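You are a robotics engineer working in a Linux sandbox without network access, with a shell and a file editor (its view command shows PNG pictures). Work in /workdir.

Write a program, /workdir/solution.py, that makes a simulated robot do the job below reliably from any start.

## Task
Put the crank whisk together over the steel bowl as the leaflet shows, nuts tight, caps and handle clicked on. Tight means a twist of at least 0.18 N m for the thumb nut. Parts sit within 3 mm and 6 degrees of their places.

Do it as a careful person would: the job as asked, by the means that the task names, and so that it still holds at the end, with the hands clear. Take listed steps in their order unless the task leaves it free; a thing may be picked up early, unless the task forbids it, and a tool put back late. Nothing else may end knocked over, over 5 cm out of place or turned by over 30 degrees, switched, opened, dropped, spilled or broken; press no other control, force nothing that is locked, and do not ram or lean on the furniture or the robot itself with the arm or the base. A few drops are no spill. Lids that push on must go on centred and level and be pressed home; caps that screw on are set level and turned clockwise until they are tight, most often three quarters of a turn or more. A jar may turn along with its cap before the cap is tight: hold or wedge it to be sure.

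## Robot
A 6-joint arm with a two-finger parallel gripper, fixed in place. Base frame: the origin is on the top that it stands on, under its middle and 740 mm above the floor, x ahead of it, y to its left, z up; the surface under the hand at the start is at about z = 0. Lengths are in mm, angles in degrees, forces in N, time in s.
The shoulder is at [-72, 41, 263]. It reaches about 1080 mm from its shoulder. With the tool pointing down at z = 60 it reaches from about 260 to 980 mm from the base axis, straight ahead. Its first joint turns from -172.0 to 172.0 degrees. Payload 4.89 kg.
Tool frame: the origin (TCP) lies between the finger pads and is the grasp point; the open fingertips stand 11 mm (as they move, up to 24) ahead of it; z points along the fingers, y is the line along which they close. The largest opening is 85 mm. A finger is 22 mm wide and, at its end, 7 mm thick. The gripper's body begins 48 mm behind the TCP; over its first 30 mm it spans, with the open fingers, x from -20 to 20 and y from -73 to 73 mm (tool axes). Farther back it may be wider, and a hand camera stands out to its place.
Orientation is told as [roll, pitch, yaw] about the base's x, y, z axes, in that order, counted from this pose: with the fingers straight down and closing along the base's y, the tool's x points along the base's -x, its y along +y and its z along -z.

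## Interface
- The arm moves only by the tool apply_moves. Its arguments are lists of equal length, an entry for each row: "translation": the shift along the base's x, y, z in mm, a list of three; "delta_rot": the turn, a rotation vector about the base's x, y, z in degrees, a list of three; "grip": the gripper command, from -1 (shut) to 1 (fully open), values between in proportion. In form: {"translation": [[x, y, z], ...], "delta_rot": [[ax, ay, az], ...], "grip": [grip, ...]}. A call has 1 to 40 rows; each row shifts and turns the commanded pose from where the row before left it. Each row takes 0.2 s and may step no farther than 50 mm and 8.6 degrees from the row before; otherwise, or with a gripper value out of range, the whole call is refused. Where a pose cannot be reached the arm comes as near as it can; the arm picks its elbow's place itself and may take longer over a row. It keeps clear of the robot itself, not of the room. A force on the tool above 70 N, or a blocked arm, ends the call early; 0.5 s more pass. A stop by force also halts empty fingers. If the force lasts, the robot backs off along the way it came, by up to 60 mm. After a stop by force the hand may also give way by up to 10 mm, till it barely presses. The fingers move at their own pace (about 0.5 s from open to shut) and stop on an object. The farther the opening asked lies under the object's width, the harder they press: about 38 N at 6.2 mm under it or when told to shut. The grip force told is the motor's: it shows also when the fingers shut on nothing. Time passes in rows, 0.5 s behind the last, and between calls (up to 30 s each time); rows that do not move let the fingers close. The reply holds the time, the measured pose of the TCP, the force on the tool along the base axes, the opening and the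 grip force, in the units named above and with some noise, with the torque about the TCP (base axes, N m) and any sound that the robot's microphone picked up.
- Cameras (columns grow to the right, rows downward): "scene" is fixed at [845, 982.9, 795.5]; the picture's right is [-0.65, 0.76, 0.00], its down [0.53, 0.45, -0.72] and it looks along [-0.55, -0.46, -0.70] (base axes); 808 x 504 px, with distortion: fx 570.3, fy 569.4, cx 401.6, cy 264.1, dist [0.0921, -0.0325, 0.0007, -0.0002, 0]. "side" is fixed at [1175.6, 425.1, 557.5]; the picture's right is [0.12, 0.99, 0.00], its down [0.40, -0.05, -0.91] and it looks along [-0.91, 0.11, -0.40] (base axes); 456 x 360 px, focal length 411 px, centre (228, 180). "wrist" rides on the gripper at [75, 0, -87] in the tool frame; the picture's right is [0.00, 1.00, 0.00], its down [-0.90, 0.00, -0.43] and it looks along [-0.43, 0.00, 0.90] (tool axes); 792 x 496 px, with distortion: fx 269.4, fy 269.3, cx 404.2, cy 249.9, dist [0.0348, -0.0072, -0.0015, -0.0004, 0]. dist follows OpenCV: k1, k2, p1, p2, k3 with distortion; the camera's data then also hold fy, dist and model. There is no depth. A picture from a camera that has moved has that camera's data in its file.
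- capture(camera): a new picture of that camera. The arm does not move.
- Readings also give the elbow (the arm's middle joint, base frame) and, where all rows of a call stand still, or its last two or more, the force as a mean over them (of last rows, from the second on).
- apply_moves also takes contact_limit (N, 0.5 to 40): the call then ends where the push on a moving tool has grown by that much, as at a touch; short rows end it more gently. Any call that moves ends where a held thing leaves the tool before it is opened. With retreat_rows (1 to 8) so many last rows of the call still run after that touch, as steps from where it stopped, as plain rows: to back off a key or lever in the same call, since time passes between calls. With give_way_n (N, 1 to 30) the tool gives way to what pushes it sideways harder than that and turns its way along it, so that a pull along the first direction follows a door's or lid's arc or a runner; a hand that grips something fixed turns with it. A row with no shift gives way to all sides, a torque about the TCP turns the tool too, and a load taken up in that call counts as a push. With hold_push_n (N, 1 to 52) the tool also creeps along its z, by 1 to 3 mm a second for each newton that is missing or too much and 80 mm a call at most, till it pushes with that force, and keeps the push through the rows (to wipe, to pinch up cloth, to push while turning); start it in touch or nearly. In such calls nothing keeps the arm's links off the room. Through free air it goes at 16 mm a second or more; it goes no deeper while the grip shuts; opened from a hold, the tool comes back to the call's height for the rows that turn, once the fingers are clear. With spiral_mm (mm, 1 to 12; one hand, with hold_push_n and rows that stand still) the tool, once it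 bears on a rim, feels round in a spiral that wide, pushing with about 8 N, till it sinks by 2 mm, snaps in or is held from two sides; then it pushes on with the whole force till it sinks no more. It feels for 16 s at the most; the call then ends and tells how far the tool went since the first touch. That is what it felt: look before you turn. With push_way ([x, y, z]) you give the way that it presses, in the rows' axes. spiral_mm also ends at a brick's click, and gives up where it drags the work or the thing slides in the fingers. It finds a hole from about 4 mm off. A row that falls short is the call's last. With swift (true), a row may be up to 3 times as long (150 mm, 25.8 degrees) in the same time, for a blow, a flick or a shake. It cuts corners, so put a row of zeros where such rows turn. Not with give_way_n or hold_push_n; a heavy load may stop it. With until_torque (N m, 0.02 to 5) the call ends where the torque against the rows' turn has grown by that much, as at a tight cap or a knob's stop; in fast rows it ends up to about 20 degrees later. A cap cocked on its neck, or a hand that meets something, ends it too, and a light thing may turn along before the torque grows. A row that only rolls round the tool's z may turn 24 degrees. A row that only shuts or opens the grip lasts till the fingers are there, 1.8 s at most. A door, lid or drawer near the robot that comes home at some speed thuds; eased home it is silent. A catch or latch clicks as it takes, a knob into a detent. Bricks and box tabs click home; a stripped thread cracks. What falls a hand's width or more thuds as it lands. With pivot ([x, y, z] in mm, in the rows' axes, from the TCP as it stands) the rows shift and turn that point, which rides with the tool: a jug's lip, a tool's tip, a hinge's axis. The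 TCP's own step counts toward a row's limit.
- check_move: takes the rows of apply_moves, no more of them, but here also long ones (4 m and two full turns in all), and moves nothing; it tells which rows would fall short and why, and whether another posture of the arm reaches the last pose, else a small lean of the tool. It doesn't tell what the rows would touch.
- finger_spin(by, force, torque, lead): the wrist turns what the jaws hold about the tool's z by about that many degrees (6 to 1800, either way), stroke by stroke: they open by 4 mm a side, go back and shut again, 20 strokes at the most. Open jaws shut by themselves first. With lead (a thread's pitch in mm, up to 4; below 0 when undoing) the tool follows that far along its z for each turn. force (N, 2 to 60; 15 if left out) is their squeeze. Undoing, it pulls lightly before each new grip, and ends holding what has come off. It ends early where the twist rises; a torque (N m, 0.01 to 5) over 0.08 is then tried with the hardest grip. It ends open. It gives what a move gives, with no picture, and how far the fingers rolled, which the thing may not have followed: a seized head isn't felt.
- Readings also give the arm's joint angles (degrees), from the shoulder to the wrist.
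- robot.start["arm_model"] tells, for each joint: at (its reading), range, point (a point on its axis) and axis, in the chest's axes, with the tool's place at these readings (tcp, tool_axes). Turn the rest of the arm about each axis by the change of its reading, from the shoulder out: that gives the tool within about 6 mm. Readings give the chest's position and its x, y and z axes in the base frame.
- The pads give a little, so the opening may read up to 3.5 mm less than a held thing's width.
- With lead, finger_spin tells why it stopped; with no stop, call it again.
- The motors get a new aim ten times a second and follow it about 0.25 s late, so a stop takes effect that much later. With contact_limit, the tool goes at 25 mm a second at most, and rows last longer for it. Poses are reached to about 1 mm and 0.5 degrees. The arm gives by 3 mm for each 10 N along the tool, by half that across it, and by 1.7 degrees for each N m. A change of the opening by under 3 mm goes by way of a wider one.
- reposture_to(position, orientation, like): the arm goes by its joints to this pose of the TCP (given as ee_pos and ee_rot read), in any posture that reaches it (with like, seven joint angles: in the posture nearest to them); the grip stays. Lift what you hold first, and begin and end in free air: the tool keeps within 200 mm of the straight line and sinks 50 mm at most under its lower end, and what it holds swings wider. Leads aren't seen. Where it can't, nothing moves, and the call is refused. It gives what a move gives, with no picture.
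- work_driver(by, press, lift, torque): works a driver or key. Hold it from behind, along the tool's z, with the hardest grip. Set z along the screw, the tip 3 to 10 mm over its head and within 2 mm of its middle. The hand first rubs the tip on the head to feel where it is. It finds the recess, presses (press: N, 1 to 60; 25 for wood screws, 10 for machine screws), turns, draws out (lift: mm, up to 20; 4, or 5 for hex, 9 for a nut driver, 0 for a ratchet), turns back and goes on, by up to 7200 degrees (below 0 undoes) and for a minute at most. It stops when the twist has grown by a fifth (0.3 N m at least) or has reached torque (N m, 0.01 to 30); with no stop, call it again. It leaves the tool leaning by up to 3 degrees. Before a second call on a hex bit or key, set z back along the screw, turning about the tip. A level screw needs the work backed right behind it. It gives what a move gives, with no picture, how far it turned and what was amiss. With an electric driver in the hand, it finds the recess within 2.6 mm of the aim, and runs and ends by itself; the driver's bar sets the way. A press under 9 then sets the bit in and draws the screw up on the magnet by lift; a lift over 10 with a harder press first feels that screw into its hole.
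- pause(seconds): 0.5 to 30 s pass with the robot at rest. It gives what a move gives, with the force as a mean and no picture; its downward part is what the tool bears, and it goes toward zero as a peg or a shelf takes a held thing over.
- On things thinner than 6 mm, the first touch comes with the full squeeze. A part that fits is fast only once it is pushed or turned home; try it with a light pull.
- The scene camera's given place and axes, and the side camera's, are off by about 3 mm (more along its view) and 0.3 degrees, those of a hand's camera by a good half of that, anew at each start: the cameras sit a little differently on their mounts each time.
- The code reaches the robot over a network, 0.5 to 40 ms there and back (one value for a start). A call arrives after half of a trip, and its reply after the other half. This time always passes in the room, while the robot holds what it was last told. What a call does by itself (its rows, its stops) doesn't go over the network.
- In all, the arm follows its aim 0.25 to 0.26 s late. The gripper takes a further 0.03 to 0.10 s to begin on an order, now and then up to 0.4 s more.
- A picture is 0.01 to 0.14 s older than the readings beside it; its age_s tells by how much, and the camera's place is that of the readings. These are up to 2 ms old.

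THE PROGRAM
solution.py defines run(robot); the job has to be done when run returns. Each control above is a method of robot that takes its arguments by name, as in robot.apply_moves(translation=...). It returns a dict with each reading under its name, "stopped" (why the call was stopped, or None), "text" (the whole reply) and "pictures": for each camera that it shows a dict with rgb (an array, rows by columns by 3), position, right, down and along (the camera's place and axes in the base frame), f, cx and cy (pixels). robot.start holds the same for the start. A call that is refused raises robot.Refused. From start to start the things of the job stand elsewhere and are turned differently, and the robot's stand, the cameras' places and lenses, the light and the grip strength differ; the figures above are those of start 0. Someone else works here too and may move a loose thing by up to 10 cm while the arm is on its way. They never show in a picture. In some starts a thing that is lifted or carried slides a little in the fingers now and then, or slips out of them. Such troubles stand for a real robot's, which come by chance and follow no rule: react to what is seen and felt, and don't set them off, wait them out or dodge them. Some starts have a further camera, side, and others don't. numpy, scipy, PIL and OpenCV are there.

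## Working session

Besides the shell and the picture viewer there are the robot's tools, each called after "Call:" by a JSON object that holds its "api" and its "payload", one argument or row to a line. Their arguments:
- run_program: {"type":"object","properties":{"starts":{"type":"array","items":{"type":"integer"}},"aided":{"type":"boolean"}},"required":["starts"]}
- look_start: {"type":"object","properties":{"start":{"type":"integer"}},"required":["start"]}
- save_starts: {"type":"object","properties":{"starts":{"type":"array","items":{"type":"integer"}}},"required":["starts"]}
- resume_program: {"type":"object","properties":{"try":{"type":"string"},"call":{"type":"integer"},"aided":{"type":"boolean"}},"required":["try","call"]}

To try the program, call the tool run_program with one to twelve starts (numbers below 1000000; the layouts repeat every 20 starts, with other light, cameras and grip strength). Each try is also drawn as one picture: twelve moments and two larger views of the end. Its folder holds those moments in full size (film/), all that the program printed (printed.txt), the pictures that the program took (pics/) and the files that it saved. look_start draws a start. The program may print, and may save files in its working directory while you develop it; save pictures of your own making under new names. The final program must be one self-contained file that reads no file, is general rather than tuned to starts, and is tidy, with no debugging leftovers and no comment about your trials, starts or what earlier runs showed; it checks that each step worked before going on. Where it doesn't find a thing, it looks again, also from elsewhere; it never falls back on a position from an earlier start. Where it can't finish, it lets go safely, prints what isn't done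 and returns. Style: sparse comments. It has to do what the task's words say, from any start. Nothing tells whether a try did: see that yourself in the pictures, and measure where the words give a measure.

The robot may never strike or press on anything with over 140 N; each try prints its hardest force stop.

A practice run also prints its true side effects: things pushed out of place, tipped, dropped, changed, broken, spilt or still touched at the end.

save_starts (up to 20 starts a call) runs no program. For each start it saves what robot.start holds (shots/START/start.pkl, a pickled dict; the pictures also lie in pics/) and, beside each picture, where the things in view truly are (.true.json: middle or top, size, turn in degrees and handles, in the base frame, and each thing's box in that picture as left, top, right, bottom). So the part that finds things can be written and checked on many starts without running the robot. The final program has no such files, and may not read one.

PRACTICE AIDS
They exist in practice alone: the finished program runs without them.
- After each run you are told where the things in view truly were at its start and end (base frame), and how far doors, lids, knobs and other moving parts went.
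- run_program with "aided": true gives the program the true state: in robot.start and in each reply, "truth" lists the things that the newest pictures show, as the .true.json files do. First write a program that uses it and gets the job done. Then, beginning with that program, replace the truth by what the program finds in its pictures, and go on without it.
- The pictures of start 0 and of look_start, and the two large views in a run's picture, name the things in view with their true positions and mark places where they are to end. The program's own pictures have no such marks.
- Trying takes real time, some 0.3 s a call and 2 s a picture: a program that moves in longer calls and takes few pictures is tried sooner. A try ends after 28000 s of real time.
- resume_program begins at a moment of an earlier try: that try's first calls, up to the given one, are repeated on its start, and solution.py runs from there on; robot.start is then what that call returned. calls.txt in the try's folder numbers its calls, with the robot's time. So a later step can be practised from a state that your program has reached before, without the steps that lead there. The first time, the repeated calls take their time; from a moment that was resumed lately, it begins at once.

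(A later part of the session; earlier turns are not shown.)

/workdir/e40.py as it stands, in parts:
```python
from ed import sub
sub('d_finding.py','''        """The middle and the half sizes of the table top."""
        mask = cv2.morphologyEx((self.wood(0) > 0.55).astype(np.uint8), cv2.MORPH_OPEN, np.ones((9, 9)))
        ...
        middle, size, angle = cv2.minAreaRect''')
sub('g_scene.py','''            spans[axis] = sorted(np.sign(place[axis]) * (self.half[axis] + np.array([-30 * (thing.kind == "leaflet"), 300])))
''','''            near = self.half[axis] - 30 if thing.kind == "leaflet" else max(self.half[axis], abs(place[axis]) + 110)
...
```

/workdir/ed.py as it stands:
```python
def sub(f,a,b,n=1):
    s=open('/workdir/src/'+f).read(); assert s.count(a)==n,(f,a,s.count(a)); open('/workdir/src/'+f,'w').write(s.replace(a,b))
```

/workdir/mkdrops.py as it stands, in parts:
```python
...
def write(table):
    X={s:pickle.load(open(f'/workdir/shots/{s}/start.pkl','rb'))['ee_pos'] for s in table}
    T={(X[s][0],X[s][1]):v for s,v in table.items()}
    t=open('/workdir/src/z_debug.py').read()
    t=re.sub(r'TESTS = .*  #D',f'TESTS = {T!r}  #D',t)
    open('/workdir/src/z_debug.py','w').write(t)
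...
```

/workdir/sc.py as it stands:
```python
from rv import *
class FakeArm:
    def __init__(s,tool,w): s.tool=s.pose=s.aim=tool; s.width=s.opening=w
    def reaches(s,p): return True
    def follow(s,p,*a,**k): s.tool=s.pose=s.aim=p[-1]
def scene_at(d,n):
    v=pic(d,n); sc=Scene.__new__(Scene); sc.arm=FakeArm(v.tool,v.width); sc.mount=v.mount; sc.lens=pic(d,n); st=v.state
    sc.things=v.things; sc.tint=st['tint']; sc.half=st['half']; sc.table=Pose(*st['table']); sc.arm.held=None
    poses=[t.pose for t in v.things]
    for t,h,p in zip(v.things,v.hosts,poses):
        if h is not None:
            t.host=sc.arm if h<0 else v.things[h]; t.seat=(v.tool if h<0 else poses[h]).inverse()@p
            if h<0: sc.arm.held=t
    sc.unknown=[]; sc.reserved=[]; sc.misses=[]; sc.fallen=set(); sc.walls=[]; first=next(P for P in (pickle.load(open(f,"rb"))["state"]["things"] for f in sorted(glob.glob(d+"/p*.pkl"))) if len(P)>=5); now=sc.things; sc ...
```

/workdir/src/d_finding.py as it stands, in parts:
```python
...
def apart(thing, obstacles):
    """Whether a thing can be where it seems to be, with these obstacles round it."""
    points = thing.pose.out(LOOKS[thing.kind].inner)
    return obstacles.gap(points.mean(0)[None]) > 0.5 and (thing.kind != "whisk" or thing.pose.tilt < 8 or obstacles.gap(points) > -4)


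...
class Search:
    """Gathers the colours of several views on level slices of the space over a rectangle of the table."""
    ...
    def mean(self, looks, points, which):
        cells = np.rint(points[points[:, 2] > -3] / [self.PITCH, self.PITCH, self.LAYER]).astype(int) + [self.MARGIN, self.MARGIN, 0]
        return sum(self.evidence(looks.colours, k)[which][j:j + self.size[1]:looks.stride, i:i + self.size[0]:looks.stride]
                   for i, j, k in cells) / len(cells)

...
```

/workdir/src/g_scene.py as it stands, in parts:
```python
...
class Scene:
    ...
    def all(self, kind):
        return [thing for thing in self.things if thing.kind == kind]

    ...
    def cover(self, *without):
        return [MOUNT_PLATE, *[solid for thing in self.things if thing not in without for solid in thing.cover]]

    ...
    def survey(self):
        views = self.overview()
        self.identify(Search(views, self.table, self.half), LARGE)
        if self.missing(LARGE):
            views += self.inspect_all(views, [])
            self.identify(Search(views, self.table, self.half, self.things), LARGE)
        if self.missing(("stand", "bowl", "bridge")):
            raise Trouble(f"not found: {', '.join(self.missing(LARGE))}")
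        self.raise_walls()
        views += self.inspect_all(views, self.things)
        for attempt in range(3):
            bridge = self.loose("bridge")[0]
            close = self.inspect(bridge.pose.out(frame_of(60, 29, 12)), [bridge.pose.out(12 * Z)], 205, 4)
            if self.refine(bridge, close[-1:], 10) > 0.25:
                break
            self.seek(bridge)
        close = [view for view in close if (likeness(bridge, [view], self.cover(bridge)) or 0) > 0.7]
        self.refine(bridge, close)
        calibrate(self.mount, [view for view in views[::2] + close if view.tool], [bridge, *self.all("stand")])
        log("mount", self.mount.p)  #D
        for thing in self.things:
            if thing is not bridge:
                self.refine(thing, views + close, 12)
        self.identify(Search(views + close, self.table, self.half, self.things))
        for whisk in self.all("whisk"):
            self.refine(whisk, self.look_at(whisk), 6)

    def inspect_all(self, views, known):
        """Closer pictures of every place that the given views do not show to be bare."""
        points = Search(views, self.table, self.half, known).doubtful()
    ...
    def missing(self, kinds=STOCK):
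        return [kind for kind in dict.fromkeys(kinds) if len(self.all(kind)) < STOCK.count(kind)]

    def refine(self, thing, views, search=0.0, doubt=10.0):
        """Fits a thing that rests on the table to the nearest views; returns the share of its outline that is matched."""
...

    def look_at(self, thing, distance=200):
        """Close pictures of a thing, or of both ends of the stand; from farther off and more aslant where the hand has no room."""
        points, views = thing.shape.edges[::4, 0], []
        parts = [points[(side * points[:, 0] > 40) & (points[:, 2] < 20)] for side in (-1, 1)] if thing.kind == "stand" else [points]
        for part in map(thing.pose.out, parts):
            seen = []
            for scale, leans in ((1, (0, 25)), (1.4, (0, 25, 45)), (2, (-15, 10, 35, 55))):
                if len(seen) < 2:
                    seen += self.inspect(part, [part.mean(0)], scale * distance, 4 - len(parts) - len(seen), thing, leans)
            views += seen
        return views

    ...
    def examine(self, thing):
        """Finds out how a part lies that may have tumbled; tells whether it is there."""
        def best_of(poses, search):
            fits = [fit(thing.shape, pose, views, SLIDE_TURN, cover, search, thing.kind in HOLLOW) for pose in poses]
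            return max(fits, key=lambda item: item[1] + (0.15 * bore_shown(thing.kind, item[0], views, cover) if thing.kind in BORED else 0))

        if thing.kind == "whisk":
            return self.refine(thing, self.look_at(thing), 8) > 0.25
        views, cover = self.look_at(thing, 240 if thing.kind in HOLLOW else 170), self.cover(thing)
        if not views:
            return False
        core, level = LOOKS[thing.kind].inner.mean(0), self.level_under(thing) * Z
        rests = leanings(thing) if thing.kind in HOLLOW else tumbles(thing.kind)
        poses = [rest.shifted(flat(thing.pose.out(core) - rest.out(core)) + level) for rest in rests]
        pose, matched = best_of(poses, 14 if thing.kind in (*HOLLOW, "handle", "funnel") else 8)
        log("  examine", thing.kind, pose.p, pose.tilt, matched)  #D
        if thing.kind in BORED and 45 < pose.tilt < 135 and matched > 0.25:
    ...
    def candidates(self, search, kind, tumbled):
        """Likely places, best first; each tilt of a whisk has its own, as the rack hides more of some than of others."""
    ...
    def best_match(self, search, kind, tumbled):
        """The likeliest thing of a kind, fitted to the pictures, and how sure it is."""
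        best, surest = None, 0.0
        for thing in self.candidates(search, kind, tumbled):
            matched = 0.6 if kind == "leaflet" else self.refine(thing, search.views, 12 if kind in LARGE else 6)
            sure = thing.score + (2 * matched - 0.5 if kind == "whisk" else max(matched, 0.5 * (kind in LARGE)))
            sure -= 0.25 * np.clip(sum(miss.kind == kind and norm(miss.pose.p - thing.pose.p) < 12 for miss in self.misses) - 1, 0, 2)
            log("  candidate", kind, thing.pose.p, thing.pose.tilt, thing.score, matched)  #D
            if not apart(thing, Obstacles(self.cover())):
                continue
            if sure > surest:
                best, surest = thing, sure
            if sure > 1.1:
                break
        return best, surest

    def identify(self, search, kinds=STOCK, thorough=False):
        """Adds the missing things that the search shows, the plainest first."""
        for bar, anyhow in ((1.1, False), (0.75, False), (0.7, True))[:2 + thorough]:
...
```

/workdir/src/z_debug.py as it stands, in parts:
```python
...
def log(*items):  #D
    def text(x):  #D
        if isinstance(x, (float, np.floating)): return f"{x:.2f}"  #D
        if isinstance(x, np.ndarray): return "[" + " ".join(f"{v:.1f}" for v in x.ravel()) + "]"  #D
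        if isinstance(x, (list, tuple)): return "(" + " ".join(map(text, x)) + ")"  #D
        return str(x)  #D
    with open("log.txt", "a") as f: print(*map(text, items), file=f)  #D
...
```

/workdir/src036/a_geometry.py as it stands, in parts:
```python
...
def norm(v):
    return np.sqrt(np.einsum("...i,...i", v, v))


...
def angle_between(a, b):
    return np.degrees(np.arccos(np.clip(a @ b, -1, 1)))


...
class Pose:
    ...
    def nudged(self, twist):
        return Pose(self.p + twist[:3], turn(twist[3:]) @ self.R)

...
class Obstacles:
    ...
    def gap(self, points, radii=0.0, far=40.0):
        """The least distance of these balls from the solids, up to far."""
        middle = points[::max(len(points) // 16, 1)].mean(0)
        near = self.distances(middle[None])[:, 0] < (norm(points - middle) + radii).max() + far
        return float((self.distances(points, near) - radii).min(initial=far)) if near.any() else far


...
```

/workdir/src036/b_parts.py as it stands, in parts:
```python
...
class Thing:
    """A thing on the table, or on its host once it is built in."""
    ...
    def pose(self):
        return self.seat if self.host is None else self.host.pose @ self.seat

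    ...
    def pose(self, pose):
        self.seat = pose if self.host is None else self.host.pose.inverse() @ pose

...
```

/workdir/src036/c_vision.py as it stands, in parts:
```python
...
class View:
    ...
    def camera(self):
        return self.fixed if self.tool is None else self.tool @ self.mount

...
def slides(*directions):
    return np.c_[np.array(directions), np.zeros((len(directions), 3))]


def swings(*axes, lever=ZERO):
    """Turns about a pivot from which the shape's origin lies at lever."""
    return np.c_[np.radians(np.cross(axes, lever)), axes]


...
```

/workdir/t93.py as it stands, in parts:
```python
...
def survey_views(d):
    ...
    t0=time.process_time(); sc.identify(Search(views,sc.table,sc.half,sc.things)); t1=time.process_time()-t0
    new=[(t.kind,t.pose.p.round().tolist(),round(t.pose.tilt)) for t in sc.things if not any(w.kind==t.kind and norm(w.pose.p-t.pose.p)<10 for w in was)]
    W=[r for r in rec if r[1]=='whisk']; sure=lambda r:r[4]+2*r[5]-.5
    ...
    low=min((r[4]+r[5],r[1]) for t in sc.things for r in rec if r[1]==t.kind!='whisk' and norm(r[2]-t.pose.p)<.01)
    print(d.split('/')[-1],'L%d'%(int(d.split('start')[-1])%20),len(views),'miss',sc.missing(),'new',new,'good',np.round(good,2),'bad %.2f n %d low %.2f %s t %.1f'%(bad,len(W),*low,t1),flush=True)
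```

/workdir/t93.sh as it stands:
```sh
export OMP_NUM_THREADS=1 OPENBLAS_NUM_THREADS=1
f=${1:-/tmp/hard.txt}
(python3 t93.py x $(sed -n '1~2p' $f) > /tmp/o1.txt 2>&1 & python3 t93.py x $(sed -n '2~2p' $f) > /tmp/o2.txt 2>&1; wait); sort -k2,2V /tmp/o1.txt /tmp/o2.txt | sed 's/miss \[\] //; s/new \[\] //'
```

```bash
cd /workdir && cat src/i_job.py
```

```text
# ---------------------------------------------------------------- the job

# How far over its seat a part first meets its host, the push that seats it, and the way it must still be screwed down.
Joint = collections.namedtuple("Joint", "entry force thread clicks", defaults=(0.0, False))
JOINTS = {"ring": Joint(5, 6), "bowl": Joint(12, 6), "spacer": Joint(65, 8), "bridge": Joint(25, 8), "nut": Joint(13, 6, thread=8),
          "whisk": Joint(99, 6), "gear": Joint(28, 6), "cap": Joint(10, 6, clicks=True), "funnel": Joint(28, 6), "crank": Joint(57, 8),
          "handle": Joint(18, 6, clicks=True), "blue cap": Joint(12, 6, clicks=True)}
ORDER = ["ring", "bowl", "spacer", "spacer", "bridge", "nut", "nut", "whisk", "whisk", "gear", "gear", "cap", "cap", "funnel", "crank",
         "handle", "blue cap"]
TURNING = {"nut": 90.0, "gear": 35.0}
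CENTRED = {"ring": 1.8, "bowl": 1.5}
NUT_TORQUE, NUT_PITCH = 0.28, 1.25
AWKWARD = 10.0


class Job:
    def __init__(self, robot):
        self.robot, self.arm = robot, Arm(robot)
        self.scene = Scene(robot, self.arm)
        self.mishaps = (Trouble, robot.Refused, ValueError, IndexError)  # the last two: a fit to poor pictures may break down
        self.grip, self.lay, self.plainness = None, None, 0.0  # of the held part: how it is held, how it lay, how well it was seen
        self.safe, self.done = None, 0
        self.barred, self.located, self.askew, self.holds = [], set(), set(), {}

    def assemble(self):
        self.scene.survey()
        stand = self.make_room()
        recess, top = Pose(18 * Z), upright(133 * Z, 0 if stand.pose.into(SHOULDER)[1] < 0 else 180)
        self.clear_site([*Thing("bowl", stand.pose @ recess).solids, *Thing("bridge", stand.pose @ top).solids])
        self.install("ring", stand, recess)
        bowl = self.install("bowl", stand, recess)
        for side in (-1, 1):
            self.install("spacer", stand, Pose([side * POST, 0, 93]))
        bridge = self.install("bridge", stand, top)
        for side in (-1, 1):
            self.install("nut", stand, Pose([side * POST, 0, 145]))
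        whisks = [self.install("whisk", bridge, Pose([side * SPINDLE, 0, 12])) for side in (-1, 1)]
        for whisk in whisks:
            self.install("gear", whisk, Pose(4 * Z))
        for whisk in whisks:
            self.install("cap", whisk, Pose(22 * Z))
        self.install("funnel", bridge, Pose([0, TAB, -16]))
        crank = self.install("crank", bridge, Pose(16 * Z))
        handle = self.install("handle", crank, Pose([CRANK_ARM, 0, 45]))
        self.install("blue cap", bridge, Pose(61 * Z))
        self.adjust(crank, handle, self.crank_correction, 2.5)
        self.locate(stand)
        self.adjust(bowl, bowl, self.centring, 2.2)

    def install(self, kind, host, seat):
        self.barred = []
        for attempt in range(12):
            log("==", kind, attempt, self.arm.reply["time_s"], time.process_time())  #D
            if self.done >= UNTIL: raise Missing("the test ends here")  #D
            try:
                self.recover()
                self.find_lost(host.pose @ seat)
                if host not in self.located:
                    self.locate(host)
                self.goal = host.pose @ seat  #D
                thing = self.fetch(kind, host.pose @ seat)
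                self.build_in(thing, host, seat)
                if kind in CENTRED:
                    self.adjust(thing, thing, self.centring, CENTRED[kind])
                self.done += 1
                return thing
            except self.mishaps as mishap:
                log("TROUBLE", str(mishap), "" if isinstance(mishap, Trouble) else traceback.format_exc())  #D
                reason = mishap
        raise Trouble(f"the {kind} could not be built in: {reason}")

    def recover(self):
        """Backs out of whatever went wrong, and sets down a held part."""
        if self.arm.lost is not None and self.arm.opening < 8:
            self.arm.grip(8)
        if self.safe is not None:
            safe, self.safe = self.safe, None
            self.arm.follow([safe], 8)
        if self.arm.held is not None:
            self.set_down()

    def find_lost(self, goal=None):
        thing, self.arm.lost = self.arm.lost, None
        if thing is not None and not (goal and self.fell_into_place(thing, goal)):
            thing.fell = True
            self.scene.seek(thing)

    def fell_into_place(self, thing, goal):
        """Whether a part that was let go over its seat is now on it or part of the way down."""
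        if norm(flat(thing.pose.p - goal.p)) > 15:
            return False
        poses = [Pose(goal.p + height * Z, thing.pose.R) for height in np.arange(0, JOINTS[thing.kind].entry, 7)]
        thing.pose = poses[0]
        return self.scene.measure(thing, slides(Z), poses) and self.in_sight(thing, self.scene.picture())

    def leave(self):
        """Ends with an empty hand, clear of everything."""
        for attempt in range(3):
            try:
                self.recover()
                any(self.scene.travel(self.arm.aim.shifted(rise * Z)) for rise in (90, 45))
                return
            except self.mishaps:
                continue

    # ------------------------------------------------------------ taking and setting down

    def plan_to_build(self, thing, goal):
        grips = [grip for grip in grips_of(thing) if grip.cost < MAKESHIFT and (thing.kind != "nut" or grip.tool.axis[2] < -0.999)]
        return choose(self.scene, thing, grips, [goal], JOINTS[thing.kind].entry, TURNING.get(thing.kind, 0), self.barred)

    def plan_to_move(self, things, without=()):
        """A way to put one of the things on a free spot: turned up if it has tipped over, or else as it lies."""
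        def plan(thing, tilt):
            spots = free_spots(self.scene, thing, tilt, thing.pose.roll)
            return choose(self.scene, thing, grips_of(thing), spots, 0, 0, self.barred, without)

        return cheapest(plan(thing, righted(thing.kind, thing.pose.tilt)) or tipped(thing) and plan(thing, thing.pose.tilt)
                        for thing in things)

    def plan_to_clear(self, things, moved):
        """A way to move the nearest loose part that makes it harder to get at one of these things."""
        def distance(other):
            return min(norm(flat(other.pose.p - thing.pose.p)) for thing in things)

        near = [other for other in self.scene.things
                if other.host is None and other.kind in JOINTS and other not in moved and 0 < distance(other) < 190]
        free = self.plan_to_move(things, near)
        if free is None:
            return None
        tool = free.thing.pose @ free.spin @ free.grip.tool
        way = passing(tool, [free.back]) + passing(tool, free.lift) + [tool]
        hand = np.vstack([pose.out(points) for pose in way for points in (*hand_skin(round(free.grip.opening)),
                                                                          free.grip.tool.into(skin_of(free.thing.kind)))])
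        gaps = {other: Obstacles(other.solids).gap(hand) for other in near}
        plans = (self.plan_to_move([other]) for other in sorted(near, key=gaps.get)[:2] if gaps[other] < 12)
        return next(filter(None, plans), None)

    def next_move(self, things, goal, moved):
        """A plan to build one of the things in, or else to move it or a neighbour; tells which of the two it is."""
        direct = cheapest(self.plan_to_build(thing, goal) for thing in things)
        if direct and direct.cost < AWKWARD:
            return direct, True
        things = [thing for thing in things if tipped(thing) or thing not in moved]
        aside = self.plan_to_move(things)
        if things and not (aside and aside.cost - aside.grip.cost < AWKWARD):
            aside = cheapest([aside, self.plan_to_clear(things, moved)])
        return (direct, True) if direct and not (aside and aside.cost + 2 < direct.cost) else (aside, False)

    def fetch(self, kind, goal):
        """Takes a loose part in a way that suits its seat; first makes room or moves it if there is no good way."""
        moved = []
        for attempt in range(6):
            plan, direct = self.next_move(self.scene.loose(kind), goal, moved)
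            if (plan is None or plan.cost > 18 and kind != "whisk") and self.shift_rack(kind, plan.cost - 8 if plan else 99):
                continue
            if plan is None:
                break
            self.pick(plan)
            if direct:
                return plan.thing
            self.set_down()
            moved.append(plan.thing)
        self.barred = []
        self.scene.seek(self.scene.loose(kind)[0])
        raise Trouble("no way to take it")

    def in_sight(self, thing, view):
        share = likeness(thing, [view], self.scene.cover(thing))
        log("   share", share or -1.0)  #D
        return share is None or share > 0.5

    def confirm(self, thing):
        """Makes sure that a loose part is where it is taken to be."""
        scene = self.scene
        view, before = scene.picture(), thing.pose
        matched = scene.refine(thing, [view], 5, doubt=4)
        log("  confirm", thing.pose.p, thing.pose.p - before.p, matched)  #D
        share = likeness(thing, [view], scene.cover(thing))
        if share is not None and matched < (0.45 if share < 0.5 else 0.12 if thing.kind in VIVID and share > 0.8 else 0.25):
            scene.seek(thing)
            raise Trouble("it is not where it was")

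    def pick(self, plan):
        arm, thing, self.grip = self.arm, plan.thing, plan.grip
        log("  plan", thing.kind, thing.pose.tilt, angle_between(plan.grip.tool.axis, -Z), plan.grip.width, plan.grip.opening, plan.cost, plan.lift)  #D
        tool = thing.pose @ plan.spin @ plan.grip.tool
        if not (self.scene.travel(tool.shifted(plan.back), plan.grip.opening) and arm.reaches([tool])):
            self.barred.append(tool)
            raise Trouble("no way there")
        self.confirm(thing)
        thing.pose = thing.pose @ plan.spin
        tool, self.lay = thing.pose @ plan.grip.tool, thing.pose
        self.safe = tool.shifted(plan.back)
        arm.settle(self.safe, 1.5)
        if not arm.feel(tool.shifted(0.03 * plan.back), 12):
            self.barred.append(tool)
            raise Trouble("the hand met something")
        arm.settle(tool, 0.7)
        arm.grip(0)
        if not self.take_hold(thing, tool):
            arm.lost = thing
            arm.grip(plan.grip.opening)
            raise Trouble("the grasp missed")
        self.safe = tool.shifted(plan.lift[-1])
        if not all(arm.feel(tool.shifted(shift), 15) for shift in plan.lift) or self.droops(thing):
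            self.barred.append(tool)
            arm.feel(tool, 8)
            self.release(None)
            thing.pose = self.lay
            raise Trouble("it does not come up freely")
        self.safe = None
        if DROPS and DROPS[0][0] == thing.kind: test_drop(self)  #D

    def droops(self, thing):
        """Whether the lifted bowl pulls too little on the wrist, as it does when its foot is still on the table."""
        return thing.kind == "bowl" and len(self.barred) < 3 and norm(flat(np.array(self.arm.reply["ft_torque"]))) < 0.17

    def take_hold(self, thing, tool):
        """Notes how the part sits in the shut fingers, if they have it as planned."""
        arm, grip = self.arm, self.grip
        log("  width", arm.width, grip.width)  #D
        if abs(arm.width - grip.width + 0.5) > (4 if grip.cost < MAKESHIFT else 9) or arm.width < 0.6:
            return False
        pose = arm.tool @ grip.tool.inverse().shifted(arm.tool.into(tool.p) * (X + Z))
        views, cover, lever = [self.scene.picture()], self.scene.cover(thing), pose.p - arm.tool.p
        if thing.kind == "bowl":
            seen, matched = fit(thing.shape, pose, views, np.r_[swings(Z, lever=lever), slides(Z), swings(X, Y, lever=lever)], cover, 5, True, 6)
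            log("   hangs", seen.tilt, pose.tilt, matched)  #D
            if matched < 0.35 or angle_between(seen.axis, pose.axis) > 4:
                self.barred.append(tool)
                return False
        seen, matched = fit(thing.shape, pose, views, slides(unit(cross(Z, arm.tool.R[:, 1]))), cover, 6, True, 1.0)
        log("   held", (seen.p - pose.p) @ arm.tool.R, matched)  #D
        thing.pose, self.plainness = seen if matched > 0.45 else pose, matched
        if norm(thing.pose.p - pose.p) > 4 and grip.cost < MAKESHIFT:
            return False
        thing.hand_over(arm)
        arm.held, arm.span = thing, arm.width
        return True

    def regard(self):
        """Measures how the held part has slid or swung in the fingers; tells whether it is still made out there."""
        thing = self.arm.held
        views, cover, least = [self.scene.picture()], self.scene.cover(thing), 0.45
        pose, matched = fit(thing.shape, thing.pose, views, slides(Z), cover, 9, True)
        log("  in hand", pose.p[2] - thing.pose.p[2], matched)  #D
        if matched < least and thing.kind in CENTRED:
            (pose, matched), least = fit(thing.shape, thing.pose, views, dangling(thing.pose, self.arm.tool), cover, 16, True, 6), 0.4
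            log("  swung", pose.p - thing.pose.p, pose.tilt, matched)  #D
        if matched > least and norm(pose.p - thing.pose.p) > 1.2:
            thing.pose = pose
        return matched > min(0.4 * self.plainness, 0.24)

    def carry(self, seats, entry, turning=0.0):
        """Takes the held part over the handiest of the seats; returns its pose there, or None if there is no way."""
        thing = self.arm.held
        for strain, pose in placings(self.scene, thing, self.grip.tool, self.grip.width + 10, seats, entry, turning, 8):
            tool = pose @ thing.seat.inverse()
            if self.scene.travel(tool.shifted((entry + POISE) * Z)) and self.arm.reaches(line(self.arm.aim, tool.shifted(2 * Z))):
                self.safe = self.arm.aim
                return pose
        return None

    def release(self, host):
        arm = self.arm
        thing = arm.let_go(host)
        roomy = Clearance(self.scene.solids(thing), self.grip.opening).of_hand(arm.tool) > 1
        arm.grip(self.grip.opening if roomy else self.grip.width + 10)
        self.withdraw(thing)

    def withdraw(self, thing):
        arm, self.safe = self.arm, None
        clearance = Clearance(self.scene.solids(thing), arm.opening)
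        way = easiest_way_in(clearance, arm.aim, thing, lambda way: arm.reaches(line(arm.aim, arm.aim.shifted(way))))[1]
        with contextlib.suppress(Trouble):
            arm.follow([arm.aim.shifted(way)], 12)

    def set_down(self):
        """Puts the held part on bare table: as it should stand if the grasp allows that, else as it is held."""
        arm, scene, thing = self.arm, self.scene, self.arm.held
        tilt, roll = self.lay.tilt, self.lay.roll
        rest = self.carry(free_spots(scene, thing, righted(thing.kind, tilt), roll), 0) or self.carry(free_spots(scene, thing, tilt, roll), 0)
        if rest is None:
            raise Trouble("no way to a free spot")
        self.regard()
        arm.feel(rest.shifted(6 * Z) @ thing.seat.inverse(), 8)
        if arm.press(4, 10)["force"][2] < 1.5 and thing.skin[:, 2].min() < -12:
            scene.reserved = [*scene.reserved, rod(150, 0, 50, *rest.p[:2])]
            raise Trouble("nothing bears it there")
        arm.ease()
        self.release(None)
        thing.pose = Pose(flat(thing.pose.p) + resting(thing.kind, rest.tilt, 0, roll).p[2] * Z, rest.R)
        if not (thing.fell and thing.kind in TILTS and scene.examine(thing)):
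            self.confirm(thing)

    # ------------------------------------------------------------ building in

    def locate(self, host):
        """Measures a part that others are to go on; tells whether it was seen."""
        self.located.add(host)
        if host.kind == "crank":
            return self.scene.measure(host, TURN, [host.pose @ spin for spin in spins(15)], LEVER, 10)
        return self.scene.measure(host, SLIDE if host.kind == "whisk" else SLIDE_TURN, search=8)

    def build_in(self, thing, host, seat):
        arm, joint = self.arm, JOINTS[thing.kind]
        goal = self.carry([host.pose @ seat], joint.entry, TURNING.get(thing.kind, 0))
        if goal is None:
            raise Trouble("no way to its place")
        seat = host.pose.inverse() @ goal
        for attempt in range(2):
            if not self.regard():
                thing.fell = True
                raise Trouble("it has shifted in the fingers")
            start = (goal @ thing.seat.inverse()).shifted((joint.entry + 7) * Z)
            if arm.feel(start, 8):
                arm.settle(start)
            if self.lower(thing, goal, joint, 3 + 2 * attempt):
                break
            arm.follow([arm.aim.shifted((self.safe.p[2] - arm.aim.p[2]) * Z), self.safe], 6)
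        else:
            self.located.discard(host)
            thing.fell = True
            self.set_down()
            raise Trouble("it does not go in")
        arm.ease()
        self.holds[thing] = self.grip._replace(tool=host.pose.inverse() @ arm.tool)
        if joint.thread:
            self.tighten(thing, goal)
        else:
            self.release(None)
        thing.host, thing.seat = host, seat
        if not self.in_sight(thing, self.scene.picture()) and not self.scene.measure(thing, SLIDE):
            thing.hand_over(None)
            arm.lost = thing
            raise Trouble("it did not stay in its place")

    def lower(self, thing, goal, joint, spiral):
        """Lets the held part down to its seat by feel; tells whether it is home."""
        arm, close = self.arm, 7 if thing.kind == "ring" else min((joint.entry - joint.thread) / 2, 4.5)
        arm.heard = ""

        def left():
            return thing.pose.p[2] - goal.p[2] - joint.thread

        def clicked():
            return joint.clicks and arm.heard.rfind("snap") > arm.heard.rfind("pop")

        for stage in range(4):
            before = np.inf
            while -6 < left() < before - 2 and not clicked():
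                before = left()
                arm.press(joint.force, int(np.clip(before, 0, 75) / 3) + 4)
                log("   at", thing.pose.p - goal.p, np.array(arm.reply["force"]))  #D
            before = left()
            if before < close or before > min(joint.entry + 10, 85) or clicked():
                break
            if thing.kind == "gear" and 11 < before < 21:
                axis, start = Pose(thing.pose.p), arm.aim
                angles = [*np.arange(2, 33, 2.0), *np.arange(24, -33, -2.0)][:40]
                arm.send([axis @ upright(ZERO, angle) @ axis.inverse() @ start for angle in angles],
                         hold_push_n=joint.force, push_way=[0, 0, -1])
            else:
                arm.press(joint.force, spiral_mm=spiral)
            log("   felt", thing.pose.p - goal.p, np.array(arm.reply["force"]))  #D
            if left() > before - 1.5:
                wedged = "held from two sides" in (arm.reply["stopped"] or "")
                self.regard()
                close += 3 * (wedged and joint.entry - joint.thread > 10)
                break
        if not clicked() and (norm(flat(thing.pose.p - goal.p)) > 4.5 or not -7 < left() < close):
            return False
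        for force in (10, 14, 19) if joint.clicks else ():
            if not clicked():
                arm.press(force, 6)
                log("   push", force, thing.pose.p - goal.p, np.array(arm.reply["force"]))  #D
        return clicked() or not joint.clicks

    def tighten(self, thing, goal):
        arm, top = self.arm, self.arm.tool.p[2]
        arm.let_go(None)
        arm.heard = ""
        for attempt in range(5):
            if "rose to the torque" not in arm.heard:
                arm.take(self.robot.finger_spin(by=1800, force=15, torque=NUT_TORQUE, lead=NUT_PITCH))
                log("   spun", top - arm.tool.p[2], arm.width)  #D
        thing.pose = thing.pose.shifted((arm.tool.p[2] - top) * Z)
        tight = "rose to the torque" in arm.heard and thing.pose.p[2] - goal.p[2] < 4.5
        arm.grip(max(arm.width, 42))
        self.withdraw(thing)
        if not tight:
            raise Trouble("it does not run down tight")

    # ------------------------------------------------------------ moving things a little

    def nudge(self, thing, grip, goal, force, rise=0.0):
        """Takes hold of a part where the grip's tool is and slides it to the goal; returns the pose at which the hand let go."""
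        arm, tool = self.arm, grip.tool
        try:
            if self.scene.travel(tool.shifted(-50 * tool.axis), grip.opening):
                self.safe = arm.aim
                if arm.feel(tool, 10):
                    arm.settle(tool)
                    arm.grip(0)
                    grasp = thing.pose.inverse() @ arm.tool
                    way = [(pose @ grasp).shifted(rise * Z) for pose in (thing.pose, *line(thing.pose, goal))]
                    arm.follow([*way, goal @ grasp], 2, contact_limit=force)
                    arm.settle(goal @ grasp, 0.4)
                    thing.pose, tool = goal, arm.tool
        finally:
            if self.safe is not None:
                self.safe = arm.aim.shifted(-50 * arm.aim.axis)
                arm.grip(grip.opening)
                self.recover()
        return tool

    def make_room(self):
        """Pulls the stand forward where it is too near the robot for the nuts to be turned; returns it."""
        scene = self.scene
        for attempt in range(10):
            stand = scene.loose("stand")[0]
            grip, goal, met = way_to_drag(scene, stand) or (None, None, [])
            if grip is None:
                break
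            log("  drag", grip.tool.p, grip.tool.axis, goal.p - stand.pose.p, goal.yaw - stand.pose.yaw, len(met))  #D
            if met:
                scene.reserved = Thing("stand", goal).solids
                self.put_aside(self.plan_to_move(met))
                continue
            with contextlib.suppress(*self.mishaps):
                self.nudge(stand, grip, goal, 40, 8)
            if not self.locate(stand):
                scene.seek(stand)
        return scene.loose("stand")[0]

    def shift_rack(self, kind, cost):
        """Slides the rack a little, once only, if a part behind it can then be taken at less than this cost; tells whether it did."""
        scene = self.scene
        for rack in set(scene.all("rack")) - self.located:
            gaps = {thing: Obstacles(rack.solids).gap(thing.skin, far=150) for thing in scene.things if thing.host is None}
            riders = [thing for thing, gap in gaps.items() if gap < 5 and hanging(thing)]
            behind = [thing for thing, gap in gaps.items() if gap < 120 and thing.kind == kind and thing not in riders]
            for thing in riders:
                thing.hand_over(rack)
            grip, goal = behind and way_to_shift(scene, rack, behind, cost) or (None, None)
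            if grip is not None:
                log("  rack", goal.p - rack.pose.p, goal.yaw - rack.pose.yaw, grip.cost)  #D
                self.located.add(rack)
                self.barred, way = [], [rack.pose, *line(rack.pose, goal)]
                with contextlib.suppress(*self.mishaps):
                    self.nudge(rack, grip, goal, 20, 3)
                with contextlib.suppress(*self.mishaps):
                    scene.measure(rack, SLIDE_TURN, way, search=8)
            for thing in riders:
                thing.hand_over(None)
            return grip is not None
        return False

    def put_aside(self, plan):
        with contextlib.suppress(*self.mishaps):
            if plan is not None:
                self.pick(plan)
        with contextlib.suppress(*self.mishaps):
            self.recover()
        self.find_lost()

    def clear_site(self, site):
        """Moves away the parts that these solids, once they are built up, would make hard to reach."""
        scene = self.scene
        scene.reserved = site
        for thing in [thing for thing in scene.things if thing.kind in JOINTS and thing.kind not in HOLLOW]:
            if self.arm.held is None and thing in scene.things and Obstacles(site).gap(thing.skin, far=200) < 130:
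                scene.unknown = site
                later = self.plan_to_move([thing])
                scene.unknown = []
                now = self.plan_to_move([thing]) if later is None or later.cost > AWKWARD else None
                log("  site", thing.kind, now and now.cost, later and later.cost)  #D
                if now and (later is None or later.cost > now.cost + 5):
                    self.put_aside(now)

    def centring(self, thing, within):
        """Checks that the ring or the bowl lies level; returns where it must go if it is off the stand's middle."""
        scene, level = self.scene, upright(flat(thing.pose.p) + 18 * Z)
        if thing.kind == "ring":
            seen = scene.measure(thing, np.r_[SHIFT, swings(X, Y)], [level, level.shifted(4 * Z)], search=8, least=0.6)
            askew = (seen or scene.examine(thing)) and (thing.pose.tilt > 1.6 or thing.pose.p[2] > 20.2)
        else:
            seen = scene.measure(thing, SLIDE, [level], search=8, least=0.42)
            askew = not seen and scene.examine(thing) and (thing.pose.tilt > 3.5 or thing.pose.p[2] > 21.5)
        if askew:
            self.located.discard(thing.host)
            thing.hand_over(None)
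            raise Trouble(f"the {thing.kind} sits askew")
        return thing.host.pose @ Pose(thing.seat.p * Z, thing.seat.R) if norm(flat(thing.seat.p)) > within else None

    def crank_correction(self, crank, within):
        self.locate(crank)
        return crank.host.pose @ Pose(crank.seat.p) if abs(crank.seat.yaw) > within else None

    def adjust(self, thing, handle, correction, within):
        """Takes hold again and moves a built-in part to the pose that correction asks for, if any."""
        self.askew.discard(thing.kind)
        for attempt in range(5):
            goal, last = correction(thing, within), self.holds[handle]
            log("  adjust", thing.kind, thing.seat.p, thing.seat.yaw)  #D
            if goal is None:
                return
            grip = hold_on(self.scene, handle, last._replace(tool=handle.host.pose @ last.tool))
            with contextlib.suppress(*self.mishaps):
                tool = self.nudge(thing, grip, goal, 10, float(thing is handle))
                self.holds[handle] = grip._replace(tool=handle.host.pose.inverse() @ tool)
        self.askew.add(thing.kind)


def run(robot):
    pick_test(robot)  #D
    job = Job(robot)
    try:
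        job.assemble()
    except (Missing, *job.mishaps) as trouble:
        log("STOPPED", traceback.format_exc())  #D
        print(f"Stopped, as {trouble}. Not built in: {', '.join(ORDER[job.done:]) or 'nothing'}.")
    finally:  #D
        dump(job.scene)  #D
    job.leave()
    if job.askew:
        print(f"Not quite in its place: {', '.join(sorted(job.askew))}.")
```

```bash
cd /workdir && cat > t94.py <<'E'
from t93 import *
def polish(sc,thing,views):
    best=sc.refine(thing,views,6)
    for r in range(3):
        start=thing.pose; was=best
        for step in np.r_[10*swings(*start.R.T[:2]),9*slides(start.axis)]:
            for s in (-1,1):
                t=Thing('whisk',start.nudged(s*step)); m=sc.refine(t,views,6)
                if m>best and apart(t,Obstacles(sc.cover(thing))): best,thing.pose=m,t.pose
        if best<was+.03: break
    return best
for d,ref in (('032_start7','036_start67'),('037_start87','036_start67'),('032_start2','034_start2'),('031_start40','035_start60'),('034_start7','036_start67'),('033_start52','035_start72'),('037_start82','034_start2'),('034_start6','037_start86'),('031_start46','037_start86'),('037_start88','035_start68')):
    d='runs/'+d; sc,views=survey_views(d); sr,_=survey_views('runs/'+ref)
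    rack=sc.all('rack')[0]
    w=min(sr.all('whisk'),key=lambda t:norm(t.pose.p-rack.pose.p))
    sc.things=[t for t in sc.things if not(t.kind=='whisk' and norm(t.pose.p-w.pose.p)<40)]
    S=Search(views,sc.table,sc.half,sc.things)
    t=Thing('whisk',w.pose); print(d,round(w.pose.tilt),'from truth %.2f'%sc.refine(t,views,6),t.pose.p-w.pose.p)
    C=sc.candidates(S,'whisk',False)
    for i,c in enumerate(C): c.i=i; c.m=sc.refine(c,views,6)
    for c in sorted(C,key=lambda c:-c.score-2*c.m)[:3]:
        p=c.pose; t0=time.time(); m=polish(sc,c,views); print('  ',c.i,(p.p-w.pose.p).round(),round(angle_between(p.axis,w.pose.axis)),c.score,round(c.m,2),'->',round(m,2),(c.pose.p-w.pose.p).round(),round(angle_between(c.pose.axis,w.pose.axis)),'%.0fs'%(time.time()-t0))
E
export OMP_NUM_THREADS=1 OPENBLAS_NUM_THREADS=1; python3 t94.py > /tmp/o1.txt & ALL=1 python3 t94.py > /tmp/o2.txt; wait; paste /tmp/o1.txt /tmp/o2.txt | column -t -s$'\t'
```

```text
bash: column: command not found
```

```bash
paste /tmp/o1.txt /tmp/o2.txt | tr -s ' ' | sed 's/\. / /g; s/\.\]/]/g'
```

```text
runs/032_start7 81 from truth 0.54 [-0.08 0.36 1.87]	runs/032_start7 81 from truth 0.48 [-0.15 0.01 1.24]
 1 [-0 0 1] 2 0.489 0.49 -> 0.61 [0 1 1] 7 7s	 0 [-1 -3 -6] 10 0.559 0.25 -> 0.49 [-0 0 1] 2 8s
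 0 [-1 0 2] 4 0.528 0.47 -> 0.57 [0 1 1] 7 3s	 1 [-10 -6 1] 11 0.532 0.17 -> 0.49 [-0 0 1] 2 8s
 5 [13 68 1] 157 0.38 0.24 -> 0.24 [13 68 1] 157 3s	 2 [22 68 -6] 166 0.472 0.18 -> 0.2 [22 68 -6] 161 3s
runs/037_start87 81 from truth 0.49 [0.04 0.02 1.36]	runs/037_start87 81 from truth 0.48 [-0.27 -0.16 0.45]
 0 [0 0 1] 3 0.492 0.49 -> 0.52 [0 0 1] 7 3s	 0 [-7 -4 1] 11 0.558 0.21 -> 0.47 [-0 -0 0] 1 6s
 1 [-2 1 -6] 9 0.478 0.28 -> 0.52 [0 0 1] 7 6s	 1 [ 1 -4 -6] 104 0.51 0.17 -> 0.17 [ 1 -4 -6] 95 3s
 4 [ 7 -0 -6] 143 0.389 0.28 -> 0.28 [ 7 -0 -6] 143 2s	 4 [-11 -4 -6] 83 0.415 0.21 -> 0.21 [-11 -4 -6] 83 3s
runs/032_start2 79 from truth 0.53 [ 4.68 -0.63 -6.79]	runs/032_start2 79 from truth 0.61 [ 0.15 -0.25 0.41]
 1 [18 7 -9] 3 0.423 0.55 -> 0.64 [ 23 8 -14] 12 3s	 0 [ 0 -0 0] 0 0.454 0.61 -> 0.61 [ 0 -0 0] 0 3s
 0 [ 5 -1 -7] 6 0.432 0.53 -> 0.55 [ 5 -1 -7] 6 2s	 5 [ 4 -0 -7] 13 0.381 0.32 -> 0.35 [-1 1 -7] 6 5s
 3 [20 -5 -7] 131 0.378 0.37 -> 0.33 [20 -6 -7] 129 1s	 1 [ 3 -15 -7] 151 0.422 0.27 -> 0.3 [ 0 -22 -7] 152 3s
runs/031_start40 18 from truth 0.39 [-0.51 0.62 0 ]	runs/031_start40 18 from truth 0.39 [-0.51 0.62 0 ]
 0 [-0 0 -0] 8 0.545 0.35 -> 0.37 [ 1 -1 -0] 17 1s	 0 [-0 0 -0] 8 0.536 0.35 -> 0.37 [ 1 -1 -0] 17 1s
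 2 [-0 1 -0] 29 0.512 0.25 -> 0.29 [-0 0 -0] 24 1s	 2 [-0 1 -0] 29 0.512 0.25 -> 0.29 [-0 0 -0] 24 1s
 12 [-7 -1 17] 18 0.327 0.2 -> 0.23 [-7 -1 17] 27 1s	 9 [ 2 16 -71] 77 0.347 0.2 -> 0.21 [ 2 16 -71] 80 2s
runs/034_start7 81 from truth 0.48 [ 0 -0.92 0.08]	runs/034_start7 81 from truth 0.42 [ 0.04 -0.92 0.22]
 1 [-0 -1 0] 1 0.458 0.47 -> 0.47 [-0 -1 0] 1 3s	 1 [ 0 -1 0] 2 0.488 0.43 -> 0.44 [ 0 -1 0] 1 3s
 0 [ 9 -2 -6] 7 0.482 0.27 -> 0.47 [ 0 -1 0] 1 5s	 0 [ 7 -2 -6] 8 0.529 0.25 -> 0.45 [ 0 -1 0] 1 8s
 3 [11 66 1] 157 0.411 0.21 -> 0.22 [11 66 1] 166 3s	 3 [14 64 1] 157 0.436 0.21 -> 0.22 [14 64 1] 152 3s
runs/033_start52 85 from truth 0.52 [0.33 1 0 ]	runs/033_start52 85 from truth 0.52 [0.33 1 0 ]
 1 [0 1 0] 0 0.47 0.56 -> 0.53 [0 1 0] 1 3s	 1 [0 1 0] 0 0.47 0.56 -> 0.53 [0 1 0] 1 3s
 0 [-7 -2 0] 3 0.498 0.26 -> 0.55 [0 1 0] 1 3s	 0 [-7 -2 0] 3 0.498 0.26 -> 0.55 [0 1 0] 1 3s
 4 [6 2 0] 169 0.412 0.24 -> 0.33 [-3 0 0] 170 5s	 4 [6 2 0] 169 0.412 0.24 -> 0.33 [-3 0 0] 170 5s
runs/037_start82 79 from truth 0.59 [-0.04 -0.48 0.53]	runs/037_start82 79 from truth 0.53 [ 0.12 -0.42 -0.08]
 3 [ 0 -1 0] 2 0.442 0.57 -> 0.59 [ 0 -0 0] 1 3s	 2 [ 0 -0 -0] 1 0.466 0.54 -> 0.56 [ 0 0 -1] 1 3s
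 2 [ 8 -1 -7] 10 0.446 0.41 -> 0.61 [ 2 -1 -1] 0 5s	 1 [ 3 2 -7] 7 0.467 0.33 -> 0.55 [ 0 -0 -1] 0 3s
 1 [ -2 -11 -0] 141 0.449 0.39 -> 0.5 [ 5 -12 -7] 154 4s	 0 [ 4 -12 -7] 152 0.468 0.31 -> 0.34 [ 3 -11 -7] 156 3s
runs/034_start6 18 from truth 0.66 [-0.01 0.15 0.21]	runs/034_start6 18 from truth 0.66 [ 0.13 0.1 -0.02]
 0 [-1 -1 -1] 11 0.445 0.43 -> 0.66 [0 0 0] 1 1s	 1 [-2 -1 -0] 18 0.448 0.42 -> 0.66 [ 0 0 -0] 0 3s
 9 [0 0 1] 24 0.329 0.39 -> 0.66 [-0 0 0] 2 3s	 10 [ 0 -2 -0] 13 0.377 0.42 -> 0.66 [ 0 0 -0] 0 3s
 1 [ 35 -29 -31] 63 0.434 0.21 -> 0.23 [ 35 -29 -31] 57 1s	 5 [-1 11 16] 18 0.396 0.16 -> 0.66 [ 0 0 -0] 0 4s
runs/031_start46 18 from truth 0.47 [-0.35 -0.33 0.11]	runs/031_start46 18 from truth 0.59 [-0.06 -0.27 -0.16]
 1 [ 0 -0 -1] 2 0.4 0.49 -> 0.49 [-0 -0 -0] 3 3s	 2 [-0 -0 -0] 1 0.441 0.64 -> 0.59 [-0 -0 -0] 1 2s
 0 [ 118 -119 -71] 82 0.461 0.16 -> 0.2 [ 118 -119 -71] 79 5s	 6 [-3 -1 1] 23 0.363 0.38 -> 0.61 [-0 -0 -0] 2 3s
 5 [17 9 16] 18 0.341 0.16 -> 0.19 [17 9 25] 18 2s	 9 [ 2 6 16] 18 0.341 0.18 -> 0.6 [-0 -0 -0] 2 5s
runs/037_start88 0 from truth 0.62 [-2.36 0.82 0.2 ]	runs/037_start88 0 from truth 0.62 [-2.36 0.82 0.2 ]
 5 [-3 1 1] 4 0.342 0.69 -> 0.69 [-3 1 1] 4 1s	 5 [-3 1 1] 4 0.342 0.69 -> 0.69 [-3 1 1] 4 1s
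 6 [ -5 17 -17] 18 0.34 0.33 -> 0.66 [ -7 29 -17] 4 1s	 7 [ -5 17 -17] 18 0.34 0.33 -> 0.66 [ -7 29 -17] 4 1s
 11 [ 17 18 -47] 55 0.325 0.27 -> 0.38 [ 9 15 -47] 65 1s	 11 [ 17 18 -47] 55 0.325 0.27 -> 0.38 [ 9 15 -47] 65 1s
```

```bash
cd /workdir && python3 - <<'E'
from ed import sub
sub('g_scene.py','''    def look_at(self, thing, distance=200):
''','''    def polish(self, whisk, views):
        """Fits a whisk, and again from poses beside the best one while that helps; returns the share of its outline that is matched."""
        def fitted(seed):
            whisk.pose = seed
            return self.refine(whisk, views, 6) * apart(whisk, Obstacles(self.cover(whisk))), whisk.pose

        matched, pose = self.refine(whisk, views, 8), whisk.pose
        for attempt in range(3):
            steps = np.r_[10 * swings(*pose.R.T[:2]), 9 * slides(pose.axis)]
            other = max((fitted(pose.nudged(step)) for step in np.r_[steps, -steps]), key=lambda item: item[0])
            if other[0] < matched + 0.05:
                break
            matched, pose = other
        log("  polish", attempt, pose.p, pose.tilt, matched)  #D
        whisk.pose = pose
        return matched

    def look_at(self, thing, distance=200):
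''')
sub('g_scene.py','''            return self.refine(thing, self.look_at(thing), 8) > 0.25
''','''            return self.polish(thing, self.look_at(thing)) > 0.25
''')
sub('g_scene.py','''            if sure > 1.1:
                break
        return best, surest
''','''            if sure > 1.1:
                return best, surest
        if kind == "whisk" and surest > 0.3:
            surest = best.score + 2 * self.polish(best, search.views) - 0.5
        return best, surest
''')
sub('g_scene.py','''        self.identify(Search(views + close, self.table, self.half, self.things))
        for whisk in self.all("whisk"):
            self.refine(whisk, self.look_at(whisk), 6)
''','''        self.identify(Search(views + close, self.table, self.half, self.things))
        if self.missing():
            self.identify(Search(views + self.inspect_all(views, self.things), self.table, self.half, self.things))
        for whisk in self.all("whisk"):
            self.polish(whisk, self.look_at(whisk))
''')
E
python3 - <<'E'
s=open('/workdir/t93.py').read()
s=s.replace("""    new=[(t.kind""","""    if not os.environ.get('ALL'):
        os.environ['ALL']='1'; late=survey_views(d)[1]; del os.environ['ALL']; late=[q for q in late if q.tool][len([q for q in views if q.tool]):]
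    ms=[round(sc.polish(t,[q for q in late if norm(q.camera.p-t.pose.p)<300][:3]),2) for t in sc.all('whisk')]
    off=[min((round(norm(w.pose.p-t.pose.p),1),round(angle_between(w.pose.axis,t.pose.axis),1)) for w in was if w.kind=='whisk') for t in sc.all('whisk')]
    new=[(t.kind""")
s=s.replace("""'good',np.round(good,2),'bad %.2f n %d low %.2f %s t %.1f'%(bad,len(W),*low,t1)""","""np.array(ms),np.array(off).tolist(),'n %d t %.1f'%(len(W),t1)""")
open('/workdir/t93.py','w').write(s)
E
bash t93.sh
```

```text
031_start40 L0 16 miss ['whisk'] [0.47] [[0.0, 0.0]] n 31 t 11.1
034_start0 L0 23 [0.52 0.62] [[0.0, 0.0], [0.9, 4.4]] n 28 t 13.3
035_start60 L0 16 [0.57 0.57] [[0.0, 0.0], [0.0, 0.0]] n 2 t 5.3
035_start80 L0 16 [0.71 0.48] [[0.0, 0.0], [0.0, 0.0]] n 2 t 5.2
031_start42 L2 16 [0.61 0.68] [[0.0, 0.0], [0.0, 0.0]] n 4 t 6.2
032_start2 L2 16 new [('whisk', [876.0, -255.0, 16.0], 84)] [0.57 0.3 ] [[0.0, 0.0], [21.4, 11.3]] n 16 t 10.2
034_start2 L2 16 [0.63 0.61] [[0.0, 0.0], [0.0, 0.0]] n 2 t 5.4
035_start62 L2 16 [0.61 0.62] [[0.0, 0.0], [0.0, 0.0]] n 3 t 5.7
037_start82 L2 18 [0.59 0.61] [[0.0, 0.0], [1.0, 0.3]] n 16 t 10.1
031_start44 L4 16 new [('cap', [424.0, -338.0, 0.0], 0)] [0.5  0.49] [[0.0, 0.0], [0.0, 0.0]] n 2 t 5.6
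032_start4 L4 16 [0.52 0.55] [[0.0, 0.0], [0.0, 0.0]] n 2 t 5.1
034_start4 L4 16 [0.51 0.51] [[0.0, 0.0], [0.0, 0.0]] n 2 t 5.9
036_start64 L4 16 miss ['cap'] [0.63 0.6 ] [[0.0, 0.0], [0.0, 0.0]] n 2 t 5.6
037_start84 L4 18 [0.57 0.43] [[0.0, 0.0], [0.0, 0.0]] n 33 t 19.2
031_start46 L6 31 new [('cap', [768.0, -440.0, 0.0], 0)] [0.48 0.56] [[0.0, 0.0], [0.1, 1.6]] n 28 t 18.4
032_start6 L6 16 [0.5  0.64] [[0.0, 0.0], [0.4, 1.1]] n 2 t 4.9
034_start6 L6 16 [0.53 0.62] [[0.0, 0.0], [2.2, 13.9]] n 14 t 9.5
036_start66 L6 16 [0.48 0.58] [[0.0, 0.0], [0.7, 1.3]] n 16 t 9.9
037_start86 L6 18 [0.56 0.69] [[0.0, 0.0], [0.4, 1.3]] n 2 t 5.3
031_start47 L7 16 [0.65 0.6 ] [[0.0, 0.0], [2.5, 2.8]] n 2 t 5.3
032_start7 L7 16 [0.56 0.5 ] [[1.2, 6.5], [1.6, 0.3]] n 30 t 14.0
034_start7 L7 23 [0.52 0.42] [[0.2, 0.4], [1.0, 0.2]] n 31 t 20.2
036_start67 L7 16 [0.53 0.47] [[0.0, 0.0], [0.9, 0.6]] n 3 t 5.8
037_start87 L7 25 [0.49 0.45] [[0.0, 0.0], [1.7, 2.8]] n 31 t 22.3
031_start48 L8 16 [0.64 0.74] [[0.0, 0.0], [0.2, 0.8]] n 3 t 5.6
035_start68 L8 16 [0.57 0.76] [[0.0, 0.0], [0.3, 0.3]] n 11 t 7.4
037_start88 L8 18 new [('whisk', [654.0, 455.0, 113.0], 4)] [0.57 0.  ] [[0.0, 0.0], [315.4, 85.5]] n 7 t 6.5
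033_start52 L12 16 new [('whisk', [642.0, 476.0, 25.0], 85)] [0.69 0.  ] [[0.0, 0.0], [429.8, 82.3]] n 31 t 17.4
035_start72 L12 16 [0.61 0.53] [[0.0, 0.0], [0.0, 0.0]] n 2 t 5.4
033_start56 L16 16 new [('whisk', [88.0, 669.0, 92.0], 27)] [0.43 0.53] [[0.0, 0.0], [220.3, 90.9]] n 2 t 4.9
036_start76 L16 16 [0.58 0.55] [[0.0, 0.0], [0.5, 2.3]] n 4 t 5.2
033_start57 L17 16 [0.65 0.72] [[0.0, 0.0], [0.0, 0.0]] n 2 t 5.0
034_start57 L17 16 [0.59 0.6 ] [[0.0, 0.0], [0.0, 0.0]] n 2 t 5.2
035_start77 L17 16 [0.69 0.59] [[0.0, 0.0], [0.0, 0.0]] n 2 t 5.4
```

```bash
cd /workdir && python3 - <<'E'
from ed import sub
sub('g_scene.py','''        self.identify(Search(views + close, self.table, self.half, self.things))
        if self.missing():
            self.identify(Search(views + self.inspect_all(views, self.things), self.table, self.half, self.things))
        for whisk in self.all("whisk"):
            self.polish(whisk, self.look_at(whisk))
''','''        views = self.gather(views + close, 0.38)
        if self.missing():
            self.gather(views + self.inspect_all(views, self.things))

    def gather(self, views, least=0.2):
        """Adds the missing things that the views show, a whisk only if a close look bears it out; returns the old and the new views."""
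        known = list(self.things)
        self.identify(Search(views, self.table, self.half, known))
        for whisk in [thing for thing in self.all("whisk") if thing not in known and not thing.fell]:
            close = self.look_at(whisk)
            views = views + close
            if close and self.polish(whisk, close) < least:
                self.things.remove(whisk)
        return views
''')
sub('g_scene.py','''                views += self.inspect_all(views, self.things)
                search = Search(views, self.table, self.half, self.things)
                self.identify(search)
                self.identify(search, [kind], True)
''','''                views = self.gather(views + self.inspect_all(views, self.things))
                self.identify(Search(views, self.table, self.half, self.things), [kind], True)
''')
sub('d_finding.py','''    return obstacles.gap(points.mean(0)[None]) > 0.5 and (thing.kind != "whisk" or thing.pose.tilt < 8 or obstacles.gap(points) > -4)
''','''    if thing.kind == "whisk" and thing.pose.tilt > 12 and (obstacles.gap(points) < -4 or points[:, 2].min() < -1):
        return False
    return obstacles.gap(points.mean(0)[None]) > 0.5
''')
E
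grep -n "hanging\|def tipped\|def righted" -A3 src/h_plans.py | head -70; grep -n "whisk" src/h_plans.py
```

```text
103:def tipped(thing):
104-    return thing.kind in TILTS and thing.pose.tilt > 30
105-
106-
--
142:def hanging(thing):
143-    return thing.pose.p[2] > 80 and thing.pose.tilt < 9
144-
145-
--
152:        self.points, hangs = thing.skin, hanging(thing)
153-        rise = (125 if hangs else 70) if thing.kind == "whisk" else 70 if hangs else 40
154-        self.ways = [[rise * Z]] + ([] if hangs else self.ASIDE)
155-        others = [other for other in others if not hangs and not (thing.kind in HOLLOW and other.kind in ("ring", "stand"))]
--
236:def righted(kind, tilt):
237-    """The tilt at which to set a part down: one that has tipped over is turned up by a quarter turn."""
238-    return LYING if kind == "whisk" else tilt - 90 if tilt > 110 else 0
239-
38:def whisk_grips():
72:    if kind == "whisk":
73:        return whisk_grips()
153:        rise = (125 if hangs else 70) if thing.kind == "whisk" else 70 if hangs else 40
238:    return LYING if kind == "whisk" else tilt - 90 if tilt > 110 else 0
```

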